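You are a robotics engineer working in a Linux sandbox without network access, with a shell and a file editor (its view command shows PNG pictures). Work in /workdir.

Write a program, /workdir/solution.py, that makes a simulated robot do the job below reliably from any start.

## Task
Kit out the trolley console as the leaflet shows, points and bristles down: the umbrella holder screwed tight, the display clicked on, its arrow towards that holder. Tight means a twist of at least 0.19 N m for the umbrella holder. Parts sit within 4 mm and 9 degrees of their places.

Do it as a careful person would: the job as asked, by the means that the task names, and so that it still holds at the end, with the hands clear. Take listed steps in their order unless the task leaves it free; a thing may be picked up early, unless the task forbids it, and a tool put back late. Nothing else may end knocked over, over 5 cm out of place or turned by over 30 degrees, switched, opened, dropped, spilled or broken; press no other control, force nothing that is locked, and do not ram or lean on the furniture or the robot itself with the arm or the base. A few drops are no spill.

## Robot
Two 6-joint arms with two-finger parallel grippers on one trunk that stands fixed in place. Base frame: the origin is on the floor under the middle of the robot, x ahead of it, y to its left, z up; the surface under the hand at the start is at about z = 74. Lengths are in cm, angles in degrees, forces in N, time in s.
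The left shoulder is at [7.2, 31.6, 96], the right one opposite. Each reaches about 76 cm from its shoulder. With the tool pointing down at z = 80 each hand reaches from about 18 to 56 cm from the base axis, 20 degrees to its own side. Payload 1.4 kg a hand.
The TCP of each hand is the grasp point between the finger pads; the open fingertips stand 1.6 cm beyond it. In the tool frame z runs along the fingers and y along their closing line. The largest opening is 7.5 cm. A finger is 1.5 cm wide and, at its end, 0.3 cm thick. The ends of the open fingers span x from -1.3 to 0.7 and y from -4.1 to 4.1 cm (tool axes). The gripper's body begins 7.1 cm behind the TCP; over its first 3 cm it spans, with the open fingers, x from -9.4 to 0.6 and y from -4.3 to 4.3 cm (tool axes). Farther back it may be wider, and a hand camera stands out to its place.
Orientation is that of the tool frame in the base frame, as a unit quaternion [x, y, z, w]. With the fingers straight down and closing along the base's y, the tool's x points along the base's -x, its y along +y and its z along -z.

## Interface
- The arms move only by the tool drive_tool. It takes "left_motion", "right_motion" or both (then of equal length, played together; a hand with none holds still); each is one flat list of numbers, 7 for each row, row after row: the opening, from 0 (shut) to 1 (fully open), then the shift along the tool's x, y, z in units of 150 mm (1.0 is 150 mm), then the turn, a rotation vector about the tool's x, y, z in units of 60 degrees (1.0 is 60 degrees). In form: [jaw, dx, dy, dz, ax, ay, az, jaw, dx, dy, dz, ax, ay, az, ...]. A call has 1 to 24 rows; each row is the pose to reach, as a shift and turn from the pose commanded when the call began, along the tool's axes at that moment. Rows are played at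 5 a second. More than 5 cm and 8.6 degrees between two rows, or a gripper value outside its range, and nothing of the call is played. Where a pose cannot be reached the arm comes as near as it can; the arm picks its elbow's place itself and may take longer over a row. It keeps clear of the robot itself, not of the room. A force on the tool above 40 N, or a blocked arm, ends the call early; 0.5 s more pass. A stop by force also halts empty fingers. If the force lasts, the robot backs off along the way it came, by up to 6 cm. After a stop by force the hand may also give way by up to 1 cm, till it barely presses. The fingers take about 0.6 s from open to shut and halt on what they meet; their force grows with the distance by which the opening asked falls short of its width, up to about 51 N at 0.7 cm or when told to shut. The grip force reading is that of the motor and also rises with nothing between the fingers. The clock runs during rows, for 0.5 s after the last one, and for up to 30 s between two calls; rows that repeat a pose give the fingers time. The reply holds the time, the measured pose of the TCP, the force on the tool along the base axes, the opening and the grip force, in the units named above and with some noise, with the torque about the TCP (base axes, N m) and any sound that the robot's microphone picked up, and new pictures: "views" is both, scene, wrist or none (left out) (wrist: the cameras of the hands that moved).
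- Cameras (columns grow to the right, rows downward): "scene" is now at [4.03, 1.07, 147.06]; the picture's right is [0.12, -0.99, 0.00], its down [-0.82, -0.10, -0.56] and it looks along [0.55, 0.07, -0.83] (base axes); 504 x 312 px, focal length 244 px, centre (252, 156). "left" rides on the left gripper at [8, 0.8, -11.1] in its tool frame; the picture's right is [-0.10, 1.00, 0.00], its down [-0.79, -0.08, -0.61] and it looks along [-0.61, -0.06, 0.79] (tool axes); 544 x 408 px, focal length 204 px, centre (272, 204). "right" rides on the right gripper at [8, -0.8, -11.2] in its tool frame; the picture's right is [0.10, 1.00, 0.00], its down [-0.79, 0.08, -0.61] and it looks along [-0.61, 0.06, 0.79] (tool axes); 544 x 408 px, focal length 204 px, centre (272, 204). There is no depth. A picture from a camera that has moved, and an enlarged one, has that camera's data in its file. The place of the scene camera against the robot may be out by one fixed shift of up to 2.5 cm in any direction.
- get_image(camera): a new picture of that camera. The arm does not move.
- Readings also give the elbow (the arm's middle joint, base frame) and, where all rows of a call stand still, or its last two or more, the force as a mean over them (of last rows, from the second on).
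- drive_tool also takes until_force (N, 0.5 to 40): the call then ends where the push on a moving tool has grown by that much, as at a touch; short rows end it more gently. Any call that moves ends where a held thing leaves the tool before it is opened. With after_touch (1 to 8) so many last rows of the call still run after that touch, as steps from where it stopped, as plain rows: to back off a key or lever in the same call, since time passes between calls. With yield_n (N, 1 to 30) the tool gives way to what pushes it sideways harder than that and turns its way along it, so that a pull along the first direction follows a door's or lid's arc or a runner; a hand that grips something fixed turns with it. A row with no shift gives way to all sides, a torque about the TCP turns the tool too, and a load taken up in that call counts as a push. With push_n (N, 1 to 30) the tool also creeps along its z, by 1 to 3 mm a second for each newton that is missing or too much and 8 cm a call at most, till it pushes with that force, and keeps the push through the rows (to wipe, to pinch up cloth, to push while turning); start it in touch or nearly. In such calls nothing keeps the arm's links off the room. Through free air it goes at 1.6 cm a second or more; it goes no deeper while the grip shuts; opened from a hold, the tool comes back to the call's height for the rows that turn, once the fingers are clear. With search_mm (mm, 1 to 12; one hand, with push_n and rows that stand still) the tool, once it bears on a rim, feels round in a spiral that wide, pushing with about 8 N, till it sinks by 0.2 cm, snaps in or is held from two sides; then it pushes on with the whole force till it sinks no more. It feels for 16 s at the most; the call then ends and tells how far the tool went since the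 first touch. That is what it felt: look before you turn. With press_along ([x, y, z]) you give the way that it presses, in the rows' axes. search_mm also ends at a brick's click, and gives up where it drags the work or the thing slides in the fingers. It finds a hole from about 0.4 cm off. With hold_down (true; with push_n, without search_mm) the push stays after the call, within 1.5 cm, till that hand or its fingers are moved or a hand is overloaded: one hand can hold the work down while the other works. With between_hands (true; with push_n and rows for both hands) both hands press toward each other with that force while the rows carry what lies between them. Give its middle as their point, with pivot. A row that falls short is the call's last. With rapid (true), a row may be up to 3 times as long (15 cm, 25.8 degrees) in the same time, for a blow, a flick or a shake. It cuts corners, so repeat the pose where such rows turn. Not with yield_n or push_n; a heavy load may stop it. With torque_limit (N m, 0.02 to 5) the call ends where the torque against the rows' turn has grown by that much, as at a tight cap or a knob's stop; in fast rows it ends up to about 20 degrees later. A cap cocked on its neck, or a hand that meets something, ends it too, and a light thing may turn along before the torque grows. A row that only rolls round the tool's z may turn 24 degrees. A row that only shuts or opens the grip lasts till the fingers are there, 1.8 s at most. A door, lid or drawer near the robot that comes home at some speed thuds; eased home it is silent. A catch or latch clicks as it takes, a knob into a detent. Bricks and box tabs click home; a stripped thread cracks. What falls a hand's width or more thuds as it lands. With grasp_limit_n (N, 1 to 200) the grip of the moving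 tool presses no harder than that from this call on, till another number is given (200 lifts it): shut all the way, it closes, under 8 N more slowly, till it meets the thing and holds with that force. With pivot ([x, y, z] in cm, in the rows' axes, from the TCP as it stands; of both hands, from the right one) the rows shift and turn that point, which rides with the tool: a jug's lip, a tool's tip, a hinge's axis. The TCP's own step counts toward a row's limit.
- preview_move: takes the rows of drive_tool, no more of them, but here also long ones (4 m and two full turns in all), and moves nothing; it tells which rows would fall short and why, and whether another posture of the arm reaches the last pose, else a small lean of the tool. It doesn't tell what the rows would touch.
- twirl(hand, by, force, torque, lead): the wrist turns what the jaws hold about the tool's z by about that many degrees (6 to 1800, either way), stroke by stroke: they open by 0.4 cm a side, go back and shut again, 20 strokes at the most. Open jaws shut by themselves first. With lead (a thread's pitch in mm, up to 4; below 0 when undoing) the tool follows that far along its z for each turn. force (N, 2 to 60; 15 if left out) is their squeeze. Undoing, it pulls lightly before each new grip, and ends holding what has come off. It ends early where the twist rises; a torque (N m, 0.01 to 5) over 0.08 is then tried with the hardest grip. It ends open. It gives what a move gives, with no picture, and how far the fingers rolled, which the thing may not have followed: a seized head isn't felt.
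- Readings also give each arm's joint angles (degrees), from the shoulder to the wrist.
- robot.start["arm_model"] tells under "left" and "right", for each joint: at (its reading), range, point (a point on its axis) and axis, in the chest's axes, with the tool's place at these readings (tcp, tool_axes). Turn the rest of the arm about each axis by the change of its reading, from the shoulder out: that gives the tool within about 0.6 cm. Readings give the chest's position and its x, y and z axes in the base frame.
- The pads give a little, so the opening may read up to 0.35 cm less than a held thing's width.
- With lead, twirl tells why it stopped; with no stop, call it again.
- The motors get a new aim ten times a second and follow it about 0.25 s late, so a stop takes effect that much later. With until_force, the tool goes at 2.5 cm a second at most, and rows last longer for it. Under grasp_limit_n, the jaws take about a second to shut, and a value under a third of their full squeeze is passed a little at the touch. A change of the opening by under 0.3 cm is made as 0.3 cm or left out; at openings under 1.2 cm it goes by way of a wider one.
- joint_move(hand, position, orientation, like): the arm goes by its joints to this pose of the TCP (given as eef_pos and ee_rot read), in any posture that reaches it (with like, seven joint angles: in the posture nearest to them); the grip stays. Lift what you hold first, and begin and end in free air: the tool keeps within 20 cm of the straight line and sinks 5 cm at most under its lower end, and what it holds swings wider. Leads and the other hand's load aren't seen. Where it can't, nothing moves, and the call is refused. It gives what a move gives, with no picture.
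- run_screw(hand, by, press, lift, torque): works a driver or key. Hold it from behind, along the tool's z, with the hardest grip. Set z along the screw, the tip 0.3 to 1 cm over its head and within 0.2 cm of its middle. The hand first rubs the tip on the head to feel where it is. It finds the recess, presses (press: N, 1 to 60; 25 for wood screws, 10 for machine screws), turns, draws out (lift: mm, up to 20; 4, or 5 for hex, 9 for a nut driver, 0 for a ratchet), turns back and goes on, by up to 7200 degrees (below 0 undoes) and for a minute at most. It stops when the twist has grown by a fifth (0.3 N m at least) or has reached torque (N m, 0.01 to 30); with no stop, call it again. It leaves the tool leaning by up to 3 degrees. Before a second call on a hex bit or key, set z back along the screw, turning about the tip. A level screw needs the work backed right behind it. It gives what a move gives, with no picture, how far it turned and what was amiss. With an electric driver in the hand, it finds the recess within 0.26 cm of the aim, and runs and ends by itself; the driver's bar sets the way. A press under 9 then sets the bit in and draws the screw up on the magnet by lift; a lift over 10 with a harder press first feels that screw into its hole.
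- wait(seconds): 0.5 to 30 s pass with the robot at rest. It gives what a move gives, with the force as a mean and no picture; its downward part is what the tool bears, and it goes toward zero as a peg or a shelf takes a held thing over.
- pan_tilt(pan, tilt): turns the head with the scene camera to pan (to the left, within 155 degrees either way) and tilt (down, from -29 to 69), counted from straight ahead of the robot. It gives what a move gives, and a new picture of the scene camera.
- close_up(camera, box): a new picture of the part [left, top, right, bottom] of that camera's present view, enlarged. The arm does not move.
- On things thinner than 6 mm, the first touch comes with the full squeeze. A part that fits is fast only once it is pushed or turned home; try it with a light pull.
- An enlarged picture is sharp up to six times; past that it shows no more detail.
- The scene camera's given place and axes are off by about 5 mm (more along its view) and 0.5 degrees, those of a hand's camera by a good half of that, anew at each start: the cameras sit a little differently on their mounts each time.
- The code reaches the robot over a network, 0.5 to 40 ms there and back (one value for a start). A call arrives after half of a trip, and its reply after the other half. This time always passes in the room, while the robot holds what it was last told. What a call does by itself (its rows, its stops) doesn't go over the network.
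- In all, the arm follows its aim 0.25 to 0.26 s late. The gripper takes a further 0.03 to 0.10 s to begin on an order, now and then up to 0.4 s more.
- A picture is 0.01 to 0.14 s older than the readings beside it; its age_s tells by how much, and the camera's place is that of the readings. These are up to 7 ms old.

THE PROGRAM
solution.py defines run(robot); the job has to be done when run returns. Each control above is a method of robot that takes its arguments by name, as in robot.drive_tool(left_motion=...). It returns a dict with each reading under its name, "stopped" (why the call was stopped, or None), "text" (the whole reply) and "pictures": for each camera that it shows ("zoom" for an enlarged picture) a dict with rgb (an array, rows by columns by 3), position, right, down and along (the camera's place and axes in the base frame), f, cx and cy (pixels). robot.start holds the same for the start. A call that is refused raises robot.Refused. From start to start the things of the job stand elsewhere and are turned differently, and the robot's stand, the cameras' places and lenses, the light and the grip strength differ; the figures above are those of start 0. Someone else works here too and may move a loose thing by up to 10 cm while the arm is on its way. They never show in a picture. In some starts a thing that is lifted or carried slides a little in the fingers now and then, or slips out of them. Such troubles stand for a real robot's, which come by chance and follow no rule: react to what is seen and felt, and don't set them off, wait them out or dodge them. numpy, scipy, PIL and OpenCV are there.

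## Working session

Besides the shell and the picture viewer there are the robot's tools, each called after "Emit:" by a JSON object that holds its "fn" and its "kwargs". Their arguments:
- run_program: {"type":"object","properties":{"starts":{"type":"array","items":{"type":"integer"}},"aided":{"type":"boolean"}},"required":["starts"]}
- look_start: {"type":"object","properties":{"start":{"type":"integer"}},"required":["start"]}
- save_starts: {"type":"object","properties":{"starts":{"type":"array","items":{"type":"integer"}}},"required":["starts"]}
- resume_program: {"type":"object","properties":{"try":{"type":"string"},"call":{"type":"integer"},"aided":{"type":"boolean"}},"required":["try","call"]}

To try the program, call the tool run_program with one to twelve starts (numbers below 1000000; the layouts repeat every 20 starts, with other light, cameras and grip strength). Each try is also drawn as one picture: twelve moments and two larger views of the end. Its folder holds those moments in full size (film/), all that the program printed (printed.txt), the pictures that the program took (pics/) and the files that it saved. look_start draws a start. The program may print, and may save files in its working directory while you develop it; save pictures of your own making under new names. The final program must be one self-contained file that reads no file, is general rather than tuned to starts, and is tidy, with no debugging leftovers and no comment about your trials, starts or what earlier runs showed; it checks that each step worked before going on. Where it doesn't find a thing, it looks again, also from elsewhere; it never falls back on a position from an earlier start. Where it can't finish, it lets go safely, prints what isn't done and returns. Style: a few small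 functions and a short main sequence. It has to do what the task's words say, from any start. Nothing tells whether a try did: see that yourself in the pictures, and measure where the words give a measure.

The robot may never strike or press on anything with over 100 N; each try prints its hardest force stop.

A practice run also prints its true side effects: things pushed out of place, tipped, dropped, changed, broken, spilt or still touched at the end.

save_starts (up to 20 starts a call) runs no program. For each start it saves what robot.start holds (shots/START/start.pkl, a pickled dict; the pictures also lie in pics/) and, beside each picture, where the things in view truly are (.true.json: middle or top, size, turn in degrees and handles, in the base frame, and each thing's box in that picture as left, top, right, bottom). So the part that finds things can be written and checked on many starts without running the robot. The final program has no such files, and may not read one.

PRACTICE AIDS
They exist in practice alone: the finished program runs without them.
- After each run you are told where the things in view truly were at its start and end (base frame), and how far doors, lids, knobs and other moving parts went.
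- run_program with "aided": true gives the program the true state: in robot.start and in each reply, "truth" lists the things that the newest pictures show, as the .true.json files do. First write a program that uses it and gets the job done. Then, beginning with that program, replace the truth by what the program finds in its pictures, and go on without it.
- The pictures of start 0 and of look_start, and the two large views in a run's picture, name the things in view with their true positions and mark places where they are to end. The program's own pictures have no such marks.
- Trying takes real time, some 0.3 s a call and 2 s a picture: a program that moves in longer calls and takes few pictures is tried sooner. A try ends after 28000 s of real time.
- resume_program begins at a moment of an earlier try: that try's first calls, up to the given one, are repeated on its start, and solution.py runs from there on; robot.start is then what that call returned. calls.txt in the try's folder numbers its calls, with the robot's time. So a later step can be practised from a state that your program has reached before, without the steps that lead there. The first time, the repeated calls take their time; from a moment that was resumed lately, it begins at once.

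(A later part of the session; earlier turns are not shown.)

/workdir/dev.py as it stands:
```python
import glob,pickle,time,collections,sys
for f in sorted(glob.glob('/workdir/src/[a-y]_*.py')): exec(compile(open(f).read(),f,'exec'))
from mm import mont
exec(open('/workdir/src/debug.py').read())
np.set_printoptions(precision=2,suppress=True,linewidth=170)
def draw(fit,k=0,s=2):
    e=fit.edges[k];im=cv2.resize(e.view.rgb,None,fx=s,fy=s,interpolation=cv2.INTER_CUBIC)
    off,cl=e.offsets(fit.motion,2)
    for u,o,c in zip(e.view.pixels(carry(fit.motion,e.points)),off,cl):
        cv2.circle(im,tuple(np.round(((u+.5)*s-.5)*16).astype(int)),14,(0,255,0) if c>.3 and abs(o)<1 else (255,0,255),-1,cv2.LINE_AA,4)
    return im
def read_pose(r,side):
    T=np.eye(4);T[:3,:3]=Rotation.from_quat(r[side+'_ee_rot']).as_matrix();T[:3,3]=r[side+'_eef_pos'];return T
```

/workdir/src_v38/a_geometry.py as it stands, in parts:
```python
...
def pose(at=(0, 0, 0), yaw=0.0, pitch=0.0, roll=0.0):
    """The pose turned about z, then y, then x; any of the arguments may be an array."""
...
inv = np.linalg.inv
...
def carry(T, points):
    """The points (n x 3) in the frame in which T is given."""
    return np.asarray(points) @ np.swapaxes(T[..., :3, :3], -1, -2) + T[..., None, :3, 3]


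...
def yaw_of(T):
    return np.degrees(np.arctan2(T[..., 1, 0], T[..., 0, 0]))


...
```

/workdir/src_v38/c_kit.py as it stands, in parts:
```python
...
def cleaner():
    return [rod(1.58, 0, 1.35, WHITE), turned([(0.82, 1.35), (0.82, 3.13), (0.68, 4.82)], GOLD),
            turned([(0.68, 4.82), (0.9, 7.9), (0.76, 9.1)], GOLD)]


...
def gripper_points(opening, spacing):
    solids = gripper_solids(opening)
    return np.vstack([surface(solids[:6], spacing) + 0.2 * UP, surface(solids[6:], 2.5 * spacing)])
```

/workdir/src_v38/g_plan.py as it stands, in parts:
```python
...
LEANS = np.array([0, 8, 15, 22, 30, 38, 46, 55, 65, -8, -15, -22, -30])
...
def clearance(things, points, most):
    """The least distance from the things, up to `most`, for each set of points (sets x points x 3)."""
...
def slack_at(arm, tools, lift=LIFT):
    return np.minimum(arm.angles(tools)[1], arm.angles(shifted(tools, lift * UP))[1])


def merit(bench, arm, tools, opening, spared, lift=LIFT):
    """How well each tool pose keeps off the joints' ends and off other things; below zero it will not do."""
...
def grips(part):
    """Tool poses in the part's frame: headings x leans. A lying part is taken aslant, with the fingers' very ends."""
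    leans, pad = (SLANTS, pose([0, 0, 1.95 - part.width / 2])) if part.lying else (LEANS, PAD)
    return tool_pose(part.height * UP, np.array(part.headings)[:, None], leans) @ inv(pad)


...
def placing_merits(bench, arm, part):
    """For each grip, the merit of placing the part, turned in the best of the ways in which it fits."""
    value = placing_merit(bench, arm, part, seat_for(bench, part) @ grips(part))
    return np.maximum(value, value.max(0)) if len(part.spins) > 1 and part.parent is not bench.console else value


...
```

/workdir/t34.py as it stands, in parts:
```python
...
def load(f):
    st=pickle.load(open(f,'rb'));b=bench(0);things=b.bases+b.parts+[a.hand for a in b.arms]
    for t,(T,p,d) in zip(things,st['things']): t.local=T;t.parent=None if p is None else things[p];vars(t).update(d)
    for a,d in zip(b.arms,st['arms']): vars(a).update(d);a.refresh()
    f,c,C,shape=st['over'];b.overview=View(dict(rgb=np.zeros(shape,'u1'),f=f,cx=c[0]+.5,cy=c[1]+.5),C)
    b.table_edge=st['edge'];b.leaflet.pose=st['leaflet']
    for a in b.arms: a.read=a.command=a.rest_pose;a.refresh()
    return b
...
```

Emit:
{"fn": "run_program", "kwargs": {"starts": [94,120,121,122,123,124,125,126], "aided": true}}

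```text
start 94: the program ran to its end; ended at 1010 s after 790 calls; force stops 0; side effects: none; picture: runs/039_start94/film.png
truly, at the start (base frame, cm): trolley console middle [49.6, -18.5, 76.4], turned -169.0 degrees; match ball middle [56.7, 4.8, 78.0], turned 154.0 degrees; match ball middle [62.1, 15.9, 78.0], turned -156.0 degrees; match ball middle [59.4, 10.4, 78.0], turned -106.0 degrees; long tee middle [47.1, 23.6, 77.9], turned -116.0 degrees; long tee middle [43.3, 15.6, 77.9], turned -116.0 degrees; long tee middle [41.4, 11.7, 77.9], turned -116.0 degrees; long tee middle [49.3, 17.7, 77.9], turned -116.0 degrees; short tee middle [45.2, 19.6, 77.1], turned -116.0 degrees; short tee middle [51.2, 21.6, 77.1], turned -116.0 degrees; score pencil middle [47.3, 13.8, 78.9], turned -116.0 degrees; marker pen middle [45.5, 9.7, 79.2], turned -116.0 degrees; marker chip middle [51.4, 9.3, 76.4], turned -116.0 degrees; marker chip middle [55.2, 17.4, 76.4], turned -116.0 degrees; pitch fork middle [36.3, -38.0, 78.2], turned -94.0 degrees; groove cleaner middle [35.9, -42.9, 78.9], turned -94.0 degrees
truly, at the end (base frame, cm): trolley console middle [39.4, -9.2, 76.4], turned -103.0 degrees; match ball middle [36.5, 2.0, 78.1], turned -178.0 degrees; match ball middle [41.5, 0.7, 78.1], turned -143.0 degrees; match ball middle [46.8, -0.4, 78.1], turned -167.0 degrees; long tee middle [33.6, -5.2, 78.3], turned -56.0 degrees; long tee middle [32.9, -7.9, 78.3], turned -57.0 degrees; long tee middle [32.3, -10.5, 78.3], turned -140.0 degrees; long tee middle [34.1, -2.4, 78.3], turned -147.0 degrees; short tee middle [31.1, -16.1, 77.5], turned -88.0 degrees; short tee middle [31.7, -13.4, 77.5], turned 48.0 degrees; score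 pencil middle [41.9, -4.1, 79.2], turned -148.0 degrees; marker pen middle [45.4, -4.9, 79.6], turned -88.0 degrees; marker chip middle [37.3, -4.7, 78.0], turned -103.0 degrees; marker chip middle [36.0, -10.8, 78.0], turned 77.0 degrees; pitch fork middle [31.0, -18.8, 78.6], turned 77.0 degrees; groove cleaner middle [35.1, -15.6, 79.4], turned -43.0 degrees

start 120: the program ran to its end; ended at 1098 s after 854 calls; force stops 0; side effects: none; picture: runs/039_start120/film.png
truly, at the start (base frame, cm): trolley console middle [54.5, 10.0, 76.4], turned -90.0 degrees; match ball middle [55.8, 34.0, 78.0], turned -166.0 degrees; match ball middle [54.3, 40.0, 78.0], turned -66.0 degrees; long tee middle [36.4, 42.4, 77.9], turned -76.0 degrees; long tee middle [38.5, 33.9, 77.9], turned -76.0 degrees; long tee middle [39.5, 29.6, 77.9], turned -76.0 degrees; long tee middle [41.8, 39.2, 77.9], turned -76.0 degrees; short tee middle [37.4, 38.2, 77.1], turned -76.0 degrees; score pencil middle [42.8, 35.0, 78.9], turned -76.0 degrees; marker pen middle [43.9, 30.7, 79.2], turned -76.0 degrees; marker chip middle [48.7, 34.1, 76.4], turned -76.0 degrees; marker chip middle [46.6, 42.9, 76.4], turned -76.0 degrees; pitch fork middle [39.9, -20.0, 78.2], turned -62.0 degrees; groove cleaner middle [42.2, -24.5, 78.9], turned -62.0 degrees; laser finder middle [50.7, -15.8, 81.5], turned -62.0 degrees; score card middle [60.6, -19.3, 79.9], turned -62.0 degrees
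truly, at the end (base frame, cm): trolley console middle [40.4, 2.9, 76.4], turned -93.0 degrees; match ball middle [35.6, 13.3, 78.1], turned 117.0 degrees; match ball middle [41.0, 13.0, 78.1], turned 154.0 degrees; match ball middle [46.4, 12.8, 78.1], turned -173.0 degrees; long tee middle [34.0, 6.0, 78.3], turned -91.0 degrees; long tee middle [33.8, 3.1, 78.3], turned -92.0 degrees; long tee middle [33.7, 0.3, 78.3], turned -61.0 degrees; long tee middle [34.2, 8.7, 78.3], turned -92.0 degrees; short tee middle [33.3, -5.3, 77.5], turned -78.0 degrees; short tee middle [33.5, -2.5, 77.5], turned -124.0 degrees; score pencil middle [41.8, 8.2, 79.3], turned -93.0 degrees; marker pen middle [45.6, 8.1, 79.6], turned 146.0 degrees; marker chip middle [37.6, 7.0, 78.0], turned -94.0 degrees; marker chip middle [37.3, 1.0, 78.0], turned -93.0 degrees; pitch fork middle [33.8, -8.0, 78.6], turned 88.0 degrees; groove cleaner middle [37.2, -4.2, 79.4], turned -136.0 degrees

start 121: the program ran to its end; ended at 1120 s after 894 calls; force stops 0; side effects: none; picture: runs/039_start121/film.png
truly, at the start (base frame, cm): trolley console middle [59.0, 1.9, 76.4], turned -156.0 degrees; match ball middle [61.3, 26.7, 78.0], turned 177.0 degrees; match ball middle [61.9, 39.1, 78.0], turned -133.0 degrees; match ball middle [61.6, 32.9, 78.0], turned -83.0 degrees; long tee middle [45.1, 40.2, 77.9], turned -93.0 degrees; long tee middle [44.7, 31.4, 77.9], turned -93.0 degrees; long tee middle [44.5, 27.0, 77.9], turned -93.0 degrees; long tee middle [49.4, 35.6, 77.9], turned -93.0 degrees; short tee middle [44.9, 35.8, 77.1], turned -93.0 degrees; short tee middle [49.6, 40.0, 77.1], turned -93.0 degrees; score pencil middle [49.2, 31.3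, 78.9], turned -93.0 degrees; marker pen middle [49.0, 26.8, 79.2], turned -93.0 degrees; marker chip middle [54.6, 28.7, 76.4], turned -93.0 degrees; marker chip middle [55.0, 37.7, 76.4], turned -93.0 degrees; pitch fork middle [45.6, -22.3, 78.2], turned -88.0 degrees; groove cleaner middle [45.7, -27.3, 78.9], turned -88.0 degrees
truly, at the end (base frame, cm): trolley console middle [42.8, -2.7, 76.4], turned -96.0 degrees; match ball middle [38.5, 7.8, 78.1], turned -126.0 degrees; match ball middle [43.7, 7.4, 78.1], turned -120.0 degrees; match ball middle [49.2, 6.9, 78.1], turned 160.0 degrees; long tee middle [36.4, 0.7, 78.3], turned 10.0 degrees; long tee middle [36.3, -2.2, 78.3], turned 10.0 degrees; long tee middle [36.1, -4.9, 78.3], turned -140.0 degrees; long tee middle [36.9, 3.4, 78.3], turned 10.0 degrees; short tee middle [35.5, -10.6, 77.5], turned -81.0 degrees; short tee middle [35.7, -7.8, 77.5], turned -126.0 degrees; score pencil middle [44.4, 2.5, 79.2], turned 10.0 degrees; marker pen middle [48.3, 2.3, 79.6], turned -96.0 degrees; marker chip middle [40.3, 1.5, 78.0], turned -96.0 degrees; marker chip middle [39.7, -4.5, 78.0], turned -95.0 degrees; pitch fork middle [35.9, -13.3, 78.6], turned 85.0 degrees; groove cleaner middle [39.4, -9.6, 79.4], turned 89.0 degrees

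start 122: the program ran to its end; ended at 960 s after 807 calls; force stops 0; side effects: none; picture: runs/039_start122/film.png
truly, at the start (base frame, cm): trolley console middle [44.1, 1.9, 76.4], turned 9.0 degrees; match ball middle [49.2, 19.9, 78.0], turned 176.0 degrees; match ball middle [50.1, 32.3, 78.0], turned -134.0 degrees; match ball middle [49.6, 26.1, 78.0], turned -84.0 degrees; long tee middle [33.4, 33.9, 77.9], turned -94.0 degrees; long tee middle [32.7, 25.2, 77.9], turned -94.0 degrees; long tee middle [32.4, 20.8, 77.9], turned -94.0 degrees; long tee middle [37.5, 29.2, 77.9], turned -94.0 degrees; short tee middle [33.0, 29.6, 77.1], turned -94.0 degrees; short tee middle [37.9, 33.6, 77.1], turned -94.0 degrees; score pencil middle [37.1, 24.9, 78.9], turned -94.0 degrees; marker pen middle [36.9, 20.4, 79.2], turned -94.0 degrees; marker chip middle [42.5, 22.2, 76.4], turned -94.0 degrees; marker chip middle [43.2, 31.2, 76.4], turned -94.0 degrees; pitch fork middle [38.6, -20.1, 78.2], turned -113.0 degrees; groove cleaner middle [36.6, -24.6, 78.9], turned -113.0 degrees
truly, at the end (base frame, cm): trolley console middle [40.5, 0.4, 76.4], turned -96.0 degrees; match ball middle [36.2, 11.2, 78.1], turned -156.0 degrees; match ball middle [41.6, 10.5, 78.1], turned -121.0 degrees; match ball middle [47.1, 9.9, 78.1], turned -25.0 degrees; long tee middle [34.2, 3.7, 78.3], turned -67.0 degrees; long tee middle [33.9, 1.1, 78.3], turned -81.0 degrees; long tee middle [33.6, -1.8, 78.3], turned -157.0 degrees; long tee middle [34.6, 6.6, 78.3], turned -82.0 degrees; short tee middle [33.1, -7.4, 77.5], turned -171.0 degrees; short tee middle [33.4, -4.6, 77.5], turned -127.0 degrees; score pencil middle [42.2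, 5.7, 79.2], turned -66.0 degrees; marker pen middle [46.0, 5.4, 79.6], turned -111.0 degrees; marker chip middle [38.0, 4.6, 78.0], turned -97.0 degrees; marker chip middle [37.4, -1.3, 78.0], turned -96.0 degrees; pitch fork middle [33.4, -10.1, 78.6], turned -97.0 degrees; groove cleaner middle [37.0, -6.5, 79.4], turned -103.0 degrees

start 123: the program ran to its end; ended at 1111 s after 911 calls; force stops 0; side effects: none; picture: runs/039_start123/film.png
truly, at the start (base frame, cm): trolley console middle [64.1, -7.3, 76.4], turned -162.0 degrees; match ball middle [61.0, 12.2, 78.0], turned 172.0 degrees; match ball middle [62.7, 24.5, 78.0], turned -138.0 degrees; match ball middle [61.9, 18.3, 78.0], turned -88.0 degrees; long tee middle [46.1, 27.1, 77.9], turned -98.0 degrees; long tee middle [44.9, 18.4, 77.9], turned -98.0 degrees; long tee middle [44.3, 14.0, 77.9], turned -98.0 degrees; long tee middle [49.9, 22.1, 77.9], turned -98.0 degrees; short tee middle [45.5, 22.7, 77.1], turned -98.0 degrees; short tee middle [50.5, 26.5, 77.1], turned -98.0 degrees; score pencil middle [49.3, 17.9, 78.9], turned -98.0 degrees; marker pen middle [48.8, 13.4, 79.2], turned -98.0 degrees; marker chip middle [54.5, 14.8, 76.4], turned -98.0 degrees; marker chip middle [55.7, 23.7, 76.4], turned -98.0 degrees; pitch fork middle [47.4, -31.9, 78.2], turned -81.0 degrees; groove cleaner middle [48.1, -36.9, 78.9], turned -81.0 degrees
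truly, at the end (base frame, cm): trolley console middle [47.9, -4.3, 76.4], turned -93.0 degrees; match ball middle [43.1, 6.2, 78.1], turned -169.0 degrees; match ball middle [48.3, 5.8, 78.1], turned -88.0 degrees; match ball middle [54.0, 5.5, 78.1], turned -162.0 degrees; long tee middle [41.4, -1.2, 78.3], turned 42.0 degrees; long tee middle [41.3, -4.1, 78.3], turned -108.0 degrees; long tee middle [41.1, -6.8, 78.3], turned -108.0 degrees; long tee middle [41.7, 1.4, 78.3], turned 42.0 degrees; short tee middle [40.9, -12.5, 77.5], turned -92.0 degrees; short tee middle [41.1, -9.7, 77.5], turned 148.0 degrees; score pencil middle [49.4, 1.0, 79.3], turned -93.0 degrees; marker pen middle [53.2, 0.9, 79.6], turned -63.0 degrees; marker chip middle [45.1, -0.3, 78.0], turned -93.0 degrees; marker chip middle [44.9, -6.5, 78.0], turned 87.0 degrees; pitch fork middle [41.3, -15.2, 78.6], turned 85.0 degrees; groove cleaner middle [44.7, -11.4, 79.4], turned -129.0 degrees

start 124: the program ran to its end; ended at 1098 s after 879 calls; force stops 0; side effects: none; picture: runs/039_start124/film.png
truly, at the start (base frame, cm): trolley console middle [60.4, -5.0, 76.4], turned -166.0 degrees; match ball middle [64.7, 14.8, 78.0], turned -178.0 degrees; match ball middle [64.3, 27.2, 78.0], turned -128.0 degrees; match ball middle [64.5, 21.0, 78.0], turned -78.0 degrees; long tee middle [47.5, 27.0, 77.9], turned -88.0 degrees; long tee middle [47.8, 18.2, 77.9], turned -88.0 degrees; long tee middle [48.0, 13.8, 77.9], turned -88.0 degrees; long tee middle [52.1, 22.8, 77.9], turned -88.0 degrees; short tee middle [47.6, 22.6, 77.1], turned -88.0 degrees; short tee middle [52.0, 27.2, 77.1], turned -88.0 degrees; score pencil middle [52.2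, 18.5, 78.9], turned -88.0 degrees; marker pen middle [52.5, 14.0, 79.2], turned -88.0 degrees; marker chip middle [57.9, 16.4, 76.4], turned -88.0 degrees; marker chip middle [57.5, 25.4, 76.4], turned -88.0 degrees; pitch fork middle [38.3, -25.4, 78.2], turned -89.0 degrees; groove cleaner middle [38.3, -30.4, 78.9], turned -89.0 degrees
truly, at the end (base frame, cm): trolley console middle [43.3, -4.2, 76.4], turned -94.0 degrees; match ball middle [38.8, 6.3, 78.1], turned -169.0 degrees; match ball middle [44.0, 6.0, 78.1], turned -90.0 degrees; match ball middle [49.6, 5.6, 78.1], turned -173.0 degrees; long tee middle [36.9, -1.1, 78.3], turned -126.0 degrees; long tee middle [36.8, -3.8, 78.3], turned 24.0 degrees; long tee middle [36.6, -6.7, 78.3], turned -125.0 degrees; long tee middle [37.2, 1.7, 78.3], turned 24.0 degrees; short tee middle [36.2, -12.2, 77.5], turned -79.0 degrees; short tee middle [36.4, -9.4, 77.5], turned 71.0 degrees; score pencil middle [44.8, 1.1, 79.2], turned 26.0 degrees; marker pen middle [48.8, 0.9, 79.6], turned -79.0 degrees; marker chip middle [40.6, -0.1, 78.0], turned -95.0 degrees; marker chip middle [40.2, -6.2, 78.0], turned 85.0 degrees; pitch fork middle [36.6, -14.9, 78.6], turned 84.0 degrees; groove cleaner middle [40.0, -11.2, 79.3], turned -138.0 degrees

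start 125: the program ran to its end; ended at 1007 s after 806 calls; force stops 0; side effects: none; picture: runs/039_start125/film.png
truly, at the start (base frame, cm): trolley console middle [52.0, -3.8, 76.4], turned -5.0 degrees; match ball middle [62.9, 12.9, 78.0], turned 173.0 degrees; match ball middle [64.3, 25.2, 78.0], turned -137.0 degrees; match ball middle [63.6, 19.1, 78.0], turned -87.0 degrees; long tee middle [47.7, 27.6, 77.9], turned -97.0 degrees; long tee middle [46.7, 18.9, 77.9], turned -97.0 degrees; long tee middle [46.1, 14.5, 77.9], turned -97.0 degrees; long tee middle [51.6, 22.7, 77.9], turned -97.0 degrees; short tee middle [47.2, 23.2, 77.1], turned -97.0 degrees; short tee middle [52.2, 27.1, 77.1], turned -97.0 degrees; score pencil middle [51.1, 18.4, 78.9], turned -97.0 degrees; marker pen middle [50.6, 14.0, 79.2], turned -97.0 degrees; marker chip middle [56.3, 15.5, 76.4], turned -97.0 degrees; marker chip middle [57.4, 24.4, 76.4], turned -97.0 degrees; pitch fork middle [38.5, -21.8, 78.2], turned -103.0 degrees; groove cleaner middle [37.3, -26.6, 78.9], turned -103.0 degrees
truly, at the end (base frame, cm): trolley console middle [41.9, -2.9, 76.4], turned -95.0 degrees; match ball middle [37.3, 7.8, 78.1], turned 179.0 degrees; match ball middle [42.8, 7.3, 78.1], turned -137.0 degrees; match ball middle [48.1, 6.9, 78.1], turned -70.0 degrees; long tee middle [35.5, 0.5, 78.3], turned -170.0 degrees; long tee middle [35.4, -2.4, 78.3], turned -110.0 degrees; long tee middle [35.0, -5.2, 78.3], turned -80.0 degrees; long tee middle [35.9, 3.1, 78.3], turned -110.0 degrees; short tee middle [34.7, -10.8, 77.5], turned -80.0 degrees; short tee middle [34.9, -8.0, 77.5], turned 70.0 degrees; score pencil middle [43.7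, 2.6, 79.3], turned -110.0 degrees; marker pen middle [47.4, 2.2, 79.6], turned 145.0 degrees; marker chip middle [39.2, 1.3, 78.0], turned -95.0 degrees; marker chip middle [38.8, -4.9, 78.0], turned 85.0 degrees; pitch fork middle [34.9, -13.5, 78.6], turned -95.0 degrees; groove cleaner middle [38.5, -9.8, 79.4], turned -154.0 degrees

start 126: the program ran to its end; ended at 1205 s after 1024 calls; force stops 0; side effects: none; picture: runs/039_start126/film.png
truly, at the start (base frame, cm): trolley console middle [64.2, -3.7, 76.4], turned 95.0 degrees; match ball middle [53.9, 19.6, 78.0], turned 147.0 degrees; match ball middle [60.6, 30.0, 78.0], turned -163.0 degrees; match ball middle [57.2, 24.8, 78.0], turned -113.0 degrees; long tee middle [46.7, 39.5, 77.9], turned -123.0 degrees; long tee middle [41.9, 32.1, 77.9], turned -123.0 degrees; long tee middle [39.5, 28.4, 77.9], turned -123.0 degrees; short tee middle [50.5, 37.0, 77.1], turned -123.0 degrees; score pencil middle [45.7, 29.8, 78.9], turned -123.0 degrees; marker pen middle [43.3, 26.0, 79.2], turned -123.0 degrees; marker chip middle [49.1, 24.8, 76.4], turned -123.0 degrees; marker chip middle [54.0, 32.3, 76.4], turned -123.0 degrees; groove cleaner middle [54.6, -29.2, 78.9], turned -108.0 degrees; laser finder middle [66.8, -29.2, 81.5], turned -108.0 degrees; score card middle [71.2, -38.7, 79.9], turned -108.0 degrees; distance display middle [53.7, -35.2, 77.2], turned -108.0 degrees
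truly, at the end (base frame, cm): trolley console middle [43.5, -3.8, 76.4], turned -92.0 degrees; match ball middle [38.5, 6.6, 78.1], turned 178.0 degrees; match ball middle [43.9, 6.4, 78.1], turned -117.0 degrees; match ball middle [49.3, 6.2, 78.1], turned 84.0 degrees; long tee middle [36.9, -0.9, 78.3], turned -33.0 degrees; long tee middle [36.9, -3.7, 78.3], turned -32.0 degrees; long tee middle [36.8, -6.4, 78.3], turned 178.0 degrees; long tee middle [37.1, 2.0, 78.3], turned -33.0 degrees; short tee middle [36.5, -12.0, 77.5], turned 103.0 degrees; short tee middle [36.6, -9.2, 77.5], turned -123.0 degrees; score pencil middle [44.7, 1.7, 79.2], turned -33.0 degrees; marker pen middle [48.7, 1.4, 79.6], turned -138.0 degrees; marker chip middle [40.7, 0.0, 78.0], turned 88.0 degrees; marker chip middle [40.4, -6.0, 78.0], turned 88.0 degrees; pitch fork middle [37.1, -14.8, 78.6], turned -93.0 degrees; groove cleaner middle [40.3, -10.9, 79.4], turned -93.0 degrees
```

```bash
cd /workdir && N=12 ./sm 039
```

```text
## 039_start120 pecks 2 1 1 1 1 1 1 1 1 1 1 2 1 1 1 1 1 1 1 1snap 5slid real 1465
long tee 4 [341] VERDICT ? ? 1 1 1 ? ? 1 2 1 2 1 0 1 0 1 0 1 1
## 039_start121 pecks 1 1 1 1 1 2 1 1 1 1 1 2 2 1 1 1 1 1 1 1snap 0slid real 1505
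long tee 4 [345] VERDICT ? ? 0 2 2 ? ? 1 2 1 1 1 2 2 1 2 1 1 1
## 039_start122 pecks 1 1 1 1 1 1 1 1 1 1 1 1 1 1 1 1 1 1 1 1snap 2slid real 1343
long tee 4 [340] VERDICT ? ? 2 1 1 ? ? 1 1 2 1 1 1 1 1 0 1 1 1
## 039_start123 pecks 1 1 1 1 1 2 1 1 1 1 1 2 1 1 1 1 1 1 1 1snap 0slid real 1514
long tee 4 [362] VERDICT ? ? 2 2 0 ? ? 0 1 2 0 1 1 1 1 1 1 1 2
## 039_start124 pecks 1 1 1 1 1 2 1 1 1 1 3 1 1 1 1 1 1 1 1 1snap 1slid real 1446
long tee 4 [350] VERDICT ? ? 2 1 2 ? 0 1 1 1 1 1 1 ? 1 1 1 1 1
## 039_start125 pecks 2 1 1 1 1 1 1 1 1 1 1 1 1 1 1 1 1 1 1 1snap 2slid real 1329
long tee 4 [342] VERDICT ? ? 1 1 1 ? ? 1 2 1 2 1 1 1 1 1 1 1 1
## 039_start126 pecks 1 1 1 1 1 18 1 1 1 1 1 1 1 1 1 1 1 1 1 1snap 2slid real 1649
score card cal [145] Trouble: the score card does not go in
long tee 4 [381] VERDICT ? ? 0 0 0 ? ? 1 2 1 1 1 1 1 1 0 1 1 0
## 039_start94 pecks 1 1 1 1 1 1 1 1 1 1 1 1 1 1 1 1 1 1 1 1snap 1slid real 1358
long tee 4 [337] VERDICT ? ? 1 1 2 ? ? 1 1 1 1 1 1 0 1 1 1 1 1
```

View /workdir/runs/039_start126/film.png

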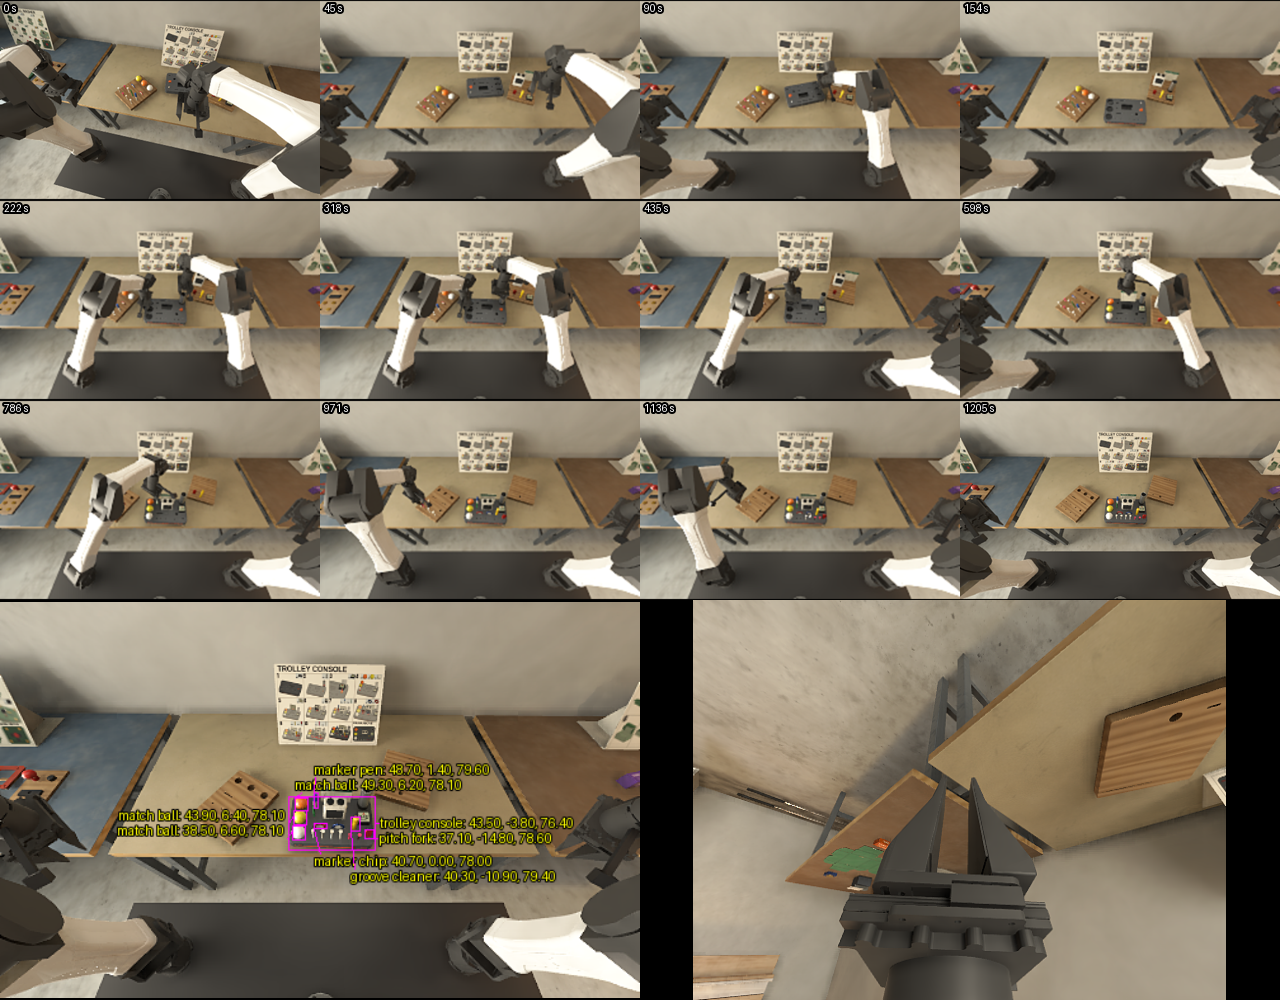

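```bash
cd /workdir && N=150 W=150 ./pt 126 "score card" 039 | sed -n '25,150p'
```

```text
score card heading 180 lean 15.00 merit 127.12 0 3.50
 [108] waiting score card .86 72 [. -.01 . 2.39 .05 .23]
 reach 5.50 [-.01 .04 .15 -.2 -.12 .14] [6.3 -1.4 .4]
 reach 0 [-.16 .12 .38 -.14 -.37 -.08] [.4 -.2 1.]
 reach 0 [-.1 -.04 .27 -.17 -.2 -.17] [-3.5 -.1 -.1]
 reach 0 [-.06 . .29 -.42 -.33 -.13] [4.3 -.5 -.5]
 reach 0 [-.01 .02 .19 -.23 -.15 -.31] [3.8 -.4 .4]
gripped .08 58.00
 [114] score card .62 144 [-.02 -. -.02 -.69 .99 -.43]
lifted .05 [-2.3 .6 -1.9] [.05 .01 -.17]
 refind console .79 [42.56 -3.58] -92.70
hover 30.35 [27.72 57.41 52.9 62.68 -13.22 -56.74]
 SLID .65 .90 [-.02 -.04 -.41 .33 -.22 .62]
 [117] score card .90 312 [-.02 -.04 -.41 .33 -.22 .62]
 [119] score card .90 305 [.01 . -.07 .07 -.01 -.05]
 peck 0 [. .]
 step [-.02 .03 .09 -.03 -.09 .23] .24 [6.7 3.6 3.3]
 step [.04 .01 -.02 -.04 -.08 .14] .19 [-6.6 -2.2 2.5]
 step [.05 .04 -.04 .28 .09 .09] .31 [5.4 3.7 10.3]
 [121] score card .89 295 [.01 -. .06 -.02 -.03 .02]
 peck 1 [-.04 -.1]
 step [.1 .07 .06 .02 -.12 -.03] .13 [4.2 1.7 2.6]
 step [.11 . -. .02 -.12 -.03] .13 [3.5 1.4 6.6]
 [123] score card .88 304 [. . -.01 -. .02 -.03]
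 peck 2 [-.02 -.06]
 step [.04 .03 .14 -.01 -.08 -.08] .12 [.7 -.3 1.3]
 step [.03 -.02 -.01 -.01 -.08 -.08] .12 [-5.5 -2.7 2.6]
 step [.05 -. -.03 .06 -.01 -.17] .18 [5.2 2.6 9.]
 [125] score card .90 305 [. -. .01 .01 -.04 .03]
 peck 3 [-.14 -.04]
 step [-.07 -.16 .12 -.46 .19 .22] .54 [5.3 1.3 3.6]
 step [-.08 -.16 .01 -.37 .12 .21] .31 [-1.2 -.4 5.3]
 [127] score card .86 299 [.01 .01 .03 .03 -.02 -.1]
 peck 4 [-.01 -.13]
 step [-.07 -.09 .08 -.4 .08 .05] .41 [6.1 3.5 3.4]
 step [-.06 -.1 -.02 -.16 .17 .01] .25 [-5.5 -3.5 2.2]
 step [-.08 -.11 -.07 -.24 .09 .03] .26 [-5.6 -2.6 5.1]
 [129] score card .91 305 [-.01 -.01 -.02 -.02 .02 .09]
 peck 5 [.05 .07]
 step [-.21 -.09 .11 -.27 .17 .08] .33 [4.4 1.6 3.8]
 step [-.16 -.09 .04 -.02 .4 .21] .59 [4. 2.7 6.6]
 [131] score card .91 306 [. -. .01 -. .03 .02]
 peck 6 [-.1 -.06]
 step [-.14 -.08 .1 -.35 .12 .29] .47 [8.6 2.5 4.2]
 step [-.13 -.12 .05 -.18 .27 .34] .51 [5. 2. 4.9]
 [133] score card .89 303 [-.01 . -.02 .02 -. -.03]
 peck 7 [.15 -.06]
 step [.01 -.16 .15 -.42 -.01 .19] .46 [4.9 2.1 2.5]
 step [-.02 -.21 .06 -.5 .07 .2] .54 [5.8 2.6 8.]
 [135] score card .90 306 [.01 -. -. -.02 .03 .04]
 peck 8 [-.02 .14]
 step [.01 -.09 .09 -.2 . -.15] .24 [1.6 .9 3.]
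 step [.01 -.1 .04 -.04 .17 -.17] .24 [6. 1.4 6.]
 [137] score card .89 295 [. . .02 .01 -.02 -.03]
 peck 9 [-.03 -.13]
 step [-.07 -.07 .08 -.21 -.07 -.27] .35 [6.2 3.3 2.2]
 step [-.09 -.1 .01 -.12 .02 -.2] .24 [5.4 1. 5.2]
 [139] score card .91 304 [-. -. -. -.03 .04 .02]
 peck 10 [.18 .11]
 step [-.06 -.02 .07 -.11 .15 -.17] .26 [1.4 -.2 2.3]
 step [-.07 -.04 .02 -.11 .15 -.17] .26 [7.1 2.9 6.9]
 [141] score card .90 305 [. -. -.02 -.01 . -.01]
 peck 11 [-.13 .07]
 step [.03 .01 .05 -.03 .17 -.12] .21 [6.3 2.5 5.5]
 [143] score card .89 284 [-.01 .02 .1 .06 -.01 -.21]
 peck 12 [.13 -.13]
 step [-. .01 .12 .01 .02 -.04] .05 [2.6 1.6 3.9]
 step [-.04 -.02 .1 .01 .18 -.04] .37 [8.1 4.5 5.7]
 [145] score card .91 306 [-. -.02 -.09 -.03 .05 .23]
 peck 13 [.08 .21]
 step [-.09 -.1 .11 -.21 .23 .23] .39 [6.1 3.1 4.3]
 step [-.08 -.11 .05 .07 .15 .43] .58 [3.1 2.3 5.8]
Trouble: the score card does not go in
 refind console .79 [42.56 -3.58] -92.71
 refind gear block .63 [42.2 -30.76] -98.70
 refind tee block .79 [49.97 29.38] -123.32
 refind console .79 [42.56 -3.58] -92.71
hover 30.96 [27.12 59.55 48.86 65.18 -14.93 -56.93]
 [148] score card .90 307 [-. -. -.01 -.04 -.03 -.01]
 [150] score card .87 305 [. .01 .01 .04 .01 -.06]
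 peck 0 [-. .]
 step [-.01 -.03 .04 -.18 -.09 .04] .20 [5.6 1.8 2.2]
 step [-. -.04 -.03 -.11 .01 -.06] .13 [4.9 2.5 5.]
 [152] score card .90 305 [-.01 . .01 .01 .01 -.01]
 peck 1 [.08 -.09]
 step [.02 -.05 .13 -.22 .12 -.07] .26 [4.8 2.5 2.5]
 step [-. -.08 .04 -.22 .12 -.07] .26 [5.1 2.2 6.]
 [154] score card .90 303 [.01 -.01 -.02 -.04 .04 .06]
 peck 2 [.11 -.02]
 step [-.06 -.06 .06 -.06 -.13 .22] .26 [-.5 -.5 1.8]
 step [-.05 -.04 -.04 . -.2 .05] .21 [-4.5 -2. 2.9]
 step [-.01 -.05 -.08 .18 -.2 .18] .33 [4. 2.3 9.]
 [156] score card .90 304 [. . -.01 .02 -.05 .]
 peck 3 [-.02 .04]
 step [.02 -.05 .12 -.17 . .1] .19 [. .3 .8]
 step [-. -.08 -.27 -.15 . .26] .30 [1.1 .4 .6]
 step [-.01 -.11 -.65 -.15 . .26] .30 [2.2 .8 .1]
 step [-.02 -.03 -1.3 -.15 . .26] .30 [.3 .1 .9]
 step [.05 -.09 -2.09 -.17 . .1] .19 [.6 .9 -.6]
 step [-.11 -.04 -2.63 -.15 . .26] .30 [2.4 1.4 .9]
 [158] seated score card .90 319 [-.04 -.05 .06 2.23 .09 .22]
 [159] raised score card .90 319 [-.04 -.03 -.63 2.23 .08 .22]
 [160] raised score card .59 318 [-.03 -.02 -.36 6.56 .23 .2]
 [161] raised score card .49 327 [-.04 -.02 -.19 1.19 .47 .88]
```

```bash
cd /workdir && cat t34.py; ls runs/038_start84/*.pkl; N=90 W=150 X='route' ./pt 84 "display" 038 | grep -v confirm | head -70
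```

```text
from t21 import *
def load(f):
    st=pickle.load(open(f,'rb'));b=bench(0);things=b.bases+b.parts+[a.hand for a in b.arms]
    for t,(T,p,d) in zip(things,st['things']): t.local=T;t.parent=None if p is None else things[p];vars(t).update(d)
    for a,d in zip(b.arms,st['arms']): vars(a).update(d);a.refresh()
    f,c,C,shape=st['over'];b.overview=View(dict(rgb=np.zeros(shape,'u1'),f=f,cx=c[0]+.5,cy=c[1]+.5),C)
    b.table_edge=st['edge'];b.leaflet.pose=st['leaflet']
    for a in b.arms: a.read=a.command=a.rest_pose;a.refresh()
    return b
if __name__=='__main__':
  for f in sys.argv[1:]:
    b=load(f);p=b.card;a=b.right;print(f,a.errors,b.table_edge,b.leaflet.pose[:3,3])
    tools=seat_for(b,p)@grips(p)
    print(LEANS);print('place',placing_merits(b,a,p))
    for h in (0,3.5,5.3):
        q,s=a.angles(shifted(tools,h*UP));print(h,s)
    k=np.unravel_index(s.argmax(),s.shape);print(q[k[0]],JOINT_RANGE.T)
    print('take',merit(b,a,p.pose@grips(p),1.2,[p]),slack_at(a,p.pose@grips(p)))
runs/038_start84/cp195.pkl
runs/038_start84/cp251.pkl
runs/038_start84/cp289.pkl
runs/038_start84/cp318.pkl
runs/038_start84/cp346.pkl
runs/038_start84/cp411.pkl
runs/038_start84/cp474.pkl
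runs/038_start84/cp506.pkl
runs/038_start84/cp536.pkl
runs/038_start84/cp564.pkl
runs/038_start84/cp593.pkl
runs/038_start84/cp625.pkl
runs/038_start84/cp657.pkl
runs/038_start84/cp706.pkl
runs/038_start84/cp752.pkl
runs/038_start84/cp76.pkl
runs/038_start84/cp783.pkl
runs/038_start84/cp814.pkl
runs/038_start84/cp845.pkl
runs/038_start84/cp904.pkl
runs/038_start84/kept.pkl
===== display call 195 clock 363.40
display heading 90 lean 30.00 merit 121.23 0 3.50
 [45] look .68 1074 [.13 -.24 -.11 .35 .29 -.04]
 [46] waiting display .90 130 [.01 .03 . -. -. .02]
 reach 2.00 [-.09 -.1 -.06 -.27 -.37 -.07] [.1 -.6 2.]
 [47] look .67 497 [-.01 .06 .03 .25 .02 .18]
 reach 0 [-.08 -.18 -.04 -.46 -.17 -.37] [.4 -.2 2.]
gripped 4.29 55.60
 [48] look .61 488 [.01 -.04 -.03 -.09 .1 .03]
 [49] display .74 240 [.07 -.16 -.07 .02 .33 -.46]
lifted 4.29 [-.3 -1.3 -2.3] [-.08 .02 -.05]
 refind console .77 [43.86 -4.46] -94.67
hover 30.83 [23.05 28.14 117.21 10.79 12.01 24.61]
 TEXT 206 heard: thud | stopped in row 8 (right hand): the held thing left the tool; the commanded pose is now the measured one
Trouble: the arm was stopped on its way
 refind console .76 [43.85 -4.45] -94.68
 refind gear block .56 [47.22 -30.02] -89.31
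 refind tee block .74 [56.81 21.48] -87.99
 [50] seated display .06 154 [. -.02 -.14 .73 -.12 .19]
 [51] raised display .05 170 [-. -.01 -.09 1.33 -.06 .08]
 [52] raised display .07 163 [. -. . .1 .11 .2]
 [53] raised display .12 164 [.01 -. .02 .04 2.14 .17]
 sought .90 [40.47 -32.45 77.26] [.01 -.01 1.]
display heading 0 lean .00 merit -1.00 0 3.50
display heading 0 lean .00 merit -1.00 0 0
display heading 0 lean .00 merit -1.00 2 0
display heading 0 lean .00 merit -1.00 4 0
Trouble: the display is out of reach
 refind console .75 [43.85 -4.45] -94.67
 refind gear block .56 [47.23 -30.02] -89.30
 refind tee block .75 [56.81 21.48] -87.98
display heading 0 lean .00 merit -1.00 0 3.50
display heading 0 lean .00 merit -1.00 0 0
display heading 0 lean .00 merit -1.00 2 0
display heading 0 lean .00 merit -1.00 4 0
Trouble: the display is out of reach
 refind console .76 [43.85 -4.45] -94.68
 refind gear block .56 [47.23 -30.02] -89.29
 refind tee block .74 [56.81 21.48] -87.98
display heading 0 lean .00 merit -1.00 0 3.50
display heading 0 lean .00 merit -1.00 0 0
display heading 0 lean .00 merit -1.00 2 0
display heading 0 lean .00 merit -1.00 4 0
Trouble: the display is out of reach
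 refind console .75 [43.85 -4.45] -94.68
 refind gear block .56 [47.23 -30.02] -89.30
 refind tee block .75 [56.81 21.48] -87.98
display heading 0 lean .00 merit -1.00 0 3.50
display heading 0 lean .00 merit -1.00 0 0
display heading 0 lean .00 merit -1.00 2 0
display heading 0 lean .00 merit -1.00 4 0
Trouble: the display is out of reach
 refind console .75 [43.85 -4.45] -94.68
 refind gear block .56 [47.23 -30.02] -89.29
 refind tee block .75 [56.81 21.48] -87.99
display heading 0 lean .00 merit -1.00 0 3.50
display heading 0 lean .00 merit -1.00 0 0
display heading 0 lean .00 merit -1.00 2 0
display heading 0 lean .00 merit -1.00 4 0
Trouble: the display is out of reach
 refind console .76 [43.85 -4.45] -94.68
 refind gear block .56 [47.23 -30.02] -89.30
 refind tee block .74 [56.81 21.48] -87.99
display heading 0 lean .00 merit -1.00 0 3.50
display heading 0 lean .00 merit -1.00 0 0
display heading 0 lean .00 merit -1.00 2 0
display heading 0 lean .00 merit -1.00 4 0
Trouble: the display is out of reach
 refind console .75 [43.85 -4.45] -94.67
 refind gear block .56 [47.23 -30.02] -89.30
```

```bash
cd /workdir && cat t21.py | head -30; cat > t40.py <<'E'
from t34 import *
b=load('runs/038_start84/cp251.pkl');p=b.display;a=b.right
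print(p.pose, yaw_of(p.pose), inv(b.gear_block.pose)@p.pose, b.cleaner.pose[:3,3])
print(LEANS)
print('place',placing_merits(b,a,p))
for op in (5.4,5.0,4.8):
    print('take',op,merit(b,a,p.pose@grips(p),op,[p]))
print(slack_at(a,p.pose@grips(p)))
for t in b.parts:
    if t is not p:
        c=clearance([t],carry(p.pose@grips(p),gripper_points(5.4,.5)),1.5)
        if c.min()<.3: print(t.name,c)
E
python3 t40.py; ls runs/038_start84/s*.jpg | head -3
```

```text
from dev import *
import dev,os
from t12 import L,EDGE
class R: start=pickle.load(open('shots/0/start.pkl','rb'))
dev.say=lambda *a:0
def bench(s):
    b=Bench(R)
    for x,T in zip(b.bases,L[s]): x.pose=T
    p=dict(pickle.load(open(f'shots/{s}/start.pkl','rb'))['pictures']['scene']);b.overview=View(p,shifted(given_pose(p),[.2,-.4,-1.6]))
    for a in b.arms: a.read=a.command=a.rest_pose;a.refresh()
    b.mark_bounds();b.table_edge=EDGE[s];return b
def lean(g): return np.degrees(np.arccos(np.clip(-g[2,2],-1,1)))
if __name__=='__main__':
  G=pickle.load(open('goals.pkl','rb')) if os.path.exists('goals.pkl') else {}
  print(' '*31,' '.join(p.name.split()[-1 if p.name[-1]>'9' else 0][:3] for p in make_parts(0,0)))
  for s in range(20):
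    b=bench(s)
    if s not in G: G[s]=console_path(b)[-1]
    b.console.pose=G[s];o=[];e=[]
    for p in b.parts:
        g=choose_grip(b,b.arm_for(p),p)
        if g is None and p in (b.card,b.finder):
            dev.say=lambda *a:e.extend(np.round(np.r_[a[1:]],1));b.gear_block.pose=towing_path(b)[-1];dev.say=lambda *a:0;g=choose_grip(b,b.arm_for(p),p)
        v=g is not None
        t=merit(b,b.arm_for(p),p.pose@grips(p),p.width+1.0,[p]).max()
        o.append(f'{lean(g):3.0f}' if v>0 else '  T' if t<0 else '  X');p.parent,p.local=b.console,p.place
    print(f'{s:2d}',*[f'{T[0,3]:3.0f}{T[1,3]:4.0f}{yaw_of(T):5.0f} ' for T in (G[s],b.gear_block.pose)],'',*o,*e)
  pickle.dump(G,open('goals.pkl','wb'))
[[  0.08   1.     0.01  40.46]
 [ -1.     0.08  -0.01 -32.44]
 [ -0.01  -0.01   1.    76.4 ]
 [  0.     0.     0.     1.  ]] -85.43623443316207 [[ 1.   -0.07  0.01  2.34]
 [ 0.07  1.    0.01 -6.8 ]
 [-0.01 -0.01  1.    2.4 ]
 [ 0.    0.    0.    1.  ]] [ 38.43 -29.63  74.4 ]
[  0   8  15  22  30  38  46  55  65  -8 -15 -22 -30]
place [[  -0.6    -0.64   -0.89   -3.83   -8.59  -13.93  -19.93  -28.48  -58.     -0.56   -0.55   -0.54   -0.53]
 [  -0.56   -0.56   25.73   28.49   30.8    30.8    30.8    30.8    30.8    -0.56   -2.94  -27.19  -52.11]
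 [  -0.57   -0.57   -0.57   -0.56   -0.56   -0.55   -0.54   -0.53   -0.46   -0.57   -0.57   -0.59   -0.88]
 [ -36.3   -38.15  -39.98  -41.95  -44.33  -46.83  -65.58  -90.38 -117.83  -34.77  -33.7   -33.06  -32.96]]
take 5.4 [[ 25.8   24.06  21.86  19.93  19.64  -0.62  19.73  -0.63  -1.    25.7   25.48  25.28  25.12]
 [ -0.68  -0.68  -0.68  -0.68  -0.68  -0.68  -0.68  -0.68  -0.7   -0.68  -0.68  -1.   -15.44]
 [ -0.62  -0.62  -0.63  19.66  20.53  19.98  -6.56 -15.4  -27.21  -0.61  -0.61  -0.62  -0.65]
 [-52.57 -53.4  -54.2  -55.04 -56.02 -57.02 -58.03 -61.33 -85.59 -51.86 -51.38 -51.08 -51.02]]
take 5.0 [[ 25.8   23.7   20.87  -0.65  -0.67  -0.66  -0.66  -0.68  -1.    25.46  25.2   24.99  24.8 ]
 [ -0.68  -0.68  -0.68  -0.68  -0.68  -0.68  -0.68  -0.68  -0.7   -0.68  -0.68  -1.   -15.44]
 [ -0.68  -0.68  -0.68  -0.65  19.89  19.65  -6.56 -15.4  -27.21  -0.68  -0.68  -0.68  -0.68]
 [-52.57 -53.4  -54.2  -55.04 -56.02 -57.02 -58.03 -61.33 -85.59 -51.86 -51.38 -51.08 -51.02]]
take 4.8 [[ 25.73  23.52  20.29  -0.68  -0.68  -0.68  -0.68  -0.68  -1.    25.39  25.13  24.92  24.73]
 [ -0.68  -0.68  -0.68  -0.68  -0.68  -0.68  -0.68  -0.68  -0.7   -0.68  -0.68  -1.   -15.44]
 [ -0.68  -0.68  -0.68  -0.68  19.64  19.49  -6.56 -15.4  -27.21  -0.68  -0.68  -0.68  -0.68]
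 [-52.57 -53.4  -54.2  -55.04 -56.02 -57.02 -58.03 -61.33 -85.59 -51.86 -51.38 -51.08 -51.02]]
[[ 38.41  40.34  37.83  34.46  30.34  25.73  20.36  12.8    1.16  35.79  32.91  29.46  24.73]
 [ 34.48  37.08  33.35  30.18  27.3   25.25  24.08  18.48  10.14  22.91  12.49   1.42 -13.44]
 [ 24.57  20.61  16.92  12.92   7.86   2.1   -4.56 -13.4  -25.21  28.36  31.63  34.94  38.87]
 [-50.57 -51.4  -52.2  -53.04 -54.02 -55.02 -56.03 -59.33 -83.59 -49.86 -49.38 -49.08 -49.02]]
score card [[ 1.5   1.5   1.5   1.5   1.5   1.5   1.5   1.5   1.5   1.5   1.5   1.5   1.5 ]
 [ 1.5   1.5   1.5   1.5   1.5   1.5   1.5   1.5   1.5   1.5   1.5   1.5   1.5 ]
 [ 1.5   1.5   1.5   1.5   1.5   1.5   1.5   1.5   1.5   1.5   1.5   1.5   1.5 ]
 [ 1.5   1.5   1.5   1.5   0.48 -0.01 -0.07  0.03  0.02  1.5   1.5   1.5   1.5 ]]
laser finder [[ 1.5   1.5   1.5   1.5   1.5   1.5   1.5   1.5   1.5   1.5   1.5   1.5   1.5 ]
 [-1.31 -0.34  1.01  1.5   1.5   1.5   1.5   1.5   1.5  -1.67 -1.79 -1.84 -1.88]
 [ 1.5   1.5   1.5   1.5   1.5   1.5   1.5   1.5   1.5   1.5   1.5   1.5   1.5 ]
 [ 1.5   1.5   1.42  0.93  0.92  0.91  0.36 -0.46 -1.18  1.5   1.5   1.5   1.5 ]]
groove cleaner [[ 1.5   1.01  0.54  0.24  0.21  0.15  0.22  0.19  0.15  1.47  1.4   1.35  1.3 ]
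 [ 0.24 -0.42 -0.71 -0.73 -0.71 -0.72 -0.66 -0.69 -0.67  0.14  0.07  0.   -0.05]
 [ 0.15  0.14  0.11  0.21  0.68  1.24  1.44  1.42  1.43  0.17  0.19  0.18  0.14]
 [-0.68 -0.74 -0.7  -0.69 -0.66 -0.13  0.11  0.09  0.1  -0.65 -0.69 -0.73 -0.73]]
pitch fork [[ 1.5   1.5   1.5   1.5   1.5   1.5   1.23  0.1  -0.12  1.5   1.5   1.5   1.5 ]
 [ 1.5   1.5   1.5   1.5   1.5   1.5   1.5   1.5   1.5   1.5   1.5   1.5   1.5 ]
 [ 1.5   1.5   1.5   1.5   1.5   1.5   1.5   1.5   1.5   1.45  0.79  0.16  0.04]
 [ 1.5   1.5   1.5   1.5   1.5   1.5   1.5   1.5   1.5   1.5   1.5   1.5   1.5 ]]
runs/038_start84/s0049.jpg
runs/038_start84/s0060.jpg
```

```bash
cd /workdir && for f in $(grep -l -E "left the tool|thud" runs/*/printed.txt); do awk -v f=$(dirname $f) '/^=====/{p=$2" "$3" "$4" "$5" "$6" "$7} /left the tool|thud/{print f, p, substr($0,1,110)}' $f; done; echo; ls -d runs/* | wc -l; for f in runs/03[6-9]*/printed.txt; do awk -v f=$(dirname $f) '/^=====/{p=$2" "$3} /SLID/&&($3-$2>0.25){print f, p, $0}' $f; done | sed 's/  */ /g' | head -40
```

```text
runs/019_start20 long tee 1 call 1953 clock    TEXT 1954 heard: thud, thud
runs/019_start25 long tee 1 call 1041 clock    TEXT 1042 heard: thud
runs/019_start25 long tee 1 call 1041 clock    TEXT 1344 heard: thud, thud
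runs/019_start31 short tee 1 call 791 clock    TEXT 1126 heard: thud
runs/019_start31 short tee 2 call 1126 clock    TEXT 1127 heard: thud, thud, thud
runs/021_start38 display call 183 clock 364.90     TEXT 194 stopped in row 1 (right hand): the held thing left the tool; the commanded pose is now the measure
runs/024_start24 yellow ball call 118 clock 201.50    TEXT 133 heard: thud
runs/024_start24 marker pen call 175 clock 271.40    TEXT 187 heard: thud
runs/024_start24 groove cleaner call 288 clock 382.10    TEXT 304 heard: thud
runs/024_start24 short tee 1 call 356 clock    TEXT 373 heard: thud
runs/024_start24 long tee 1 call 603 clock    TEXT 616 heard: thud
runs/024_start25 yellow ball call 75 clock 111.30    TEXT 92 heard: thud
runs/024_start25 groove cleaner call 297 clock 360.70    TEXT 315 heard: thud | stops so far: 5, the hardest at 49 N
runs/024_start25 groove cleaner call 297 clock 360.70    TEXT 316 heard: thud, thud | stops so far: 5, the hardest at 49 N
runs/024_start25 short tee 1 call 545 clock    TEXT 558 heard: thud | stops so far: 5, the hardest at 49 N
runs/024_start30 yellow ball call 299 clock 159.80    TEXT 314 heard: thud
runs/024_start30 groove cleaner call 656 clock 470.60    TEXT 672 heard: thud
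runs/024_start30 short tee 1 call 746 clock    TEXT 761 heard: thud
runs/024_start30 long tee 1 call 1146 clock    TEXT 1182 heard: thud | stops so far: 2, the hardest at 48 N
runs/024_start34 score pencil call 212 clock 262.70    TEXT 225 heard: thud
runs/024_start34 groove cleaner call 298 clock 367.80    TEXT 315 heard: thud
runs/024_start34 short tee 1 call 370 clock    TEXT 384 heard: thud
runs/029_start43 short tee 1 call 611 clock    TEXT 794 stopped in row 5 (left hand): the held thing left the tool; the commanded pose is now the measured
runs/036_start55 laser finder call 413 clock 568.20    TEXT 430 stopped in row 5 (right hand): the held thing left the tool; the commanded pose is now the measure
runs/036_start55 score card call 1014 clock 1254.00    TEXT 1041 heard: thud, thud, thud, thud
runs/038_start84 display call 195 clock 363.40     TEXT 206 heard: thud | stopped in row 8 (right hand): the held thing left the tool; the commanded pose is n

119
runs/038_start87 laser finder SLID 0.37 0.72 [-0.29 0. 0.57 0.17 2.38 0.77]
runs/038_start99 laser finder SLID 0.36 0.71 [-0.3 -0.02 0.59 0.26 2.05 0.42]
runs/039_start126 long tee SLID 0.52 0.80 [-0.03 0.01 0.01 -0.12 3.51 -0.01]
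runs/039_start94 yellow ball SLID 0.40 0.92 [-0.12 -0.05 0.25 -0.06 1.13 0.03]
```

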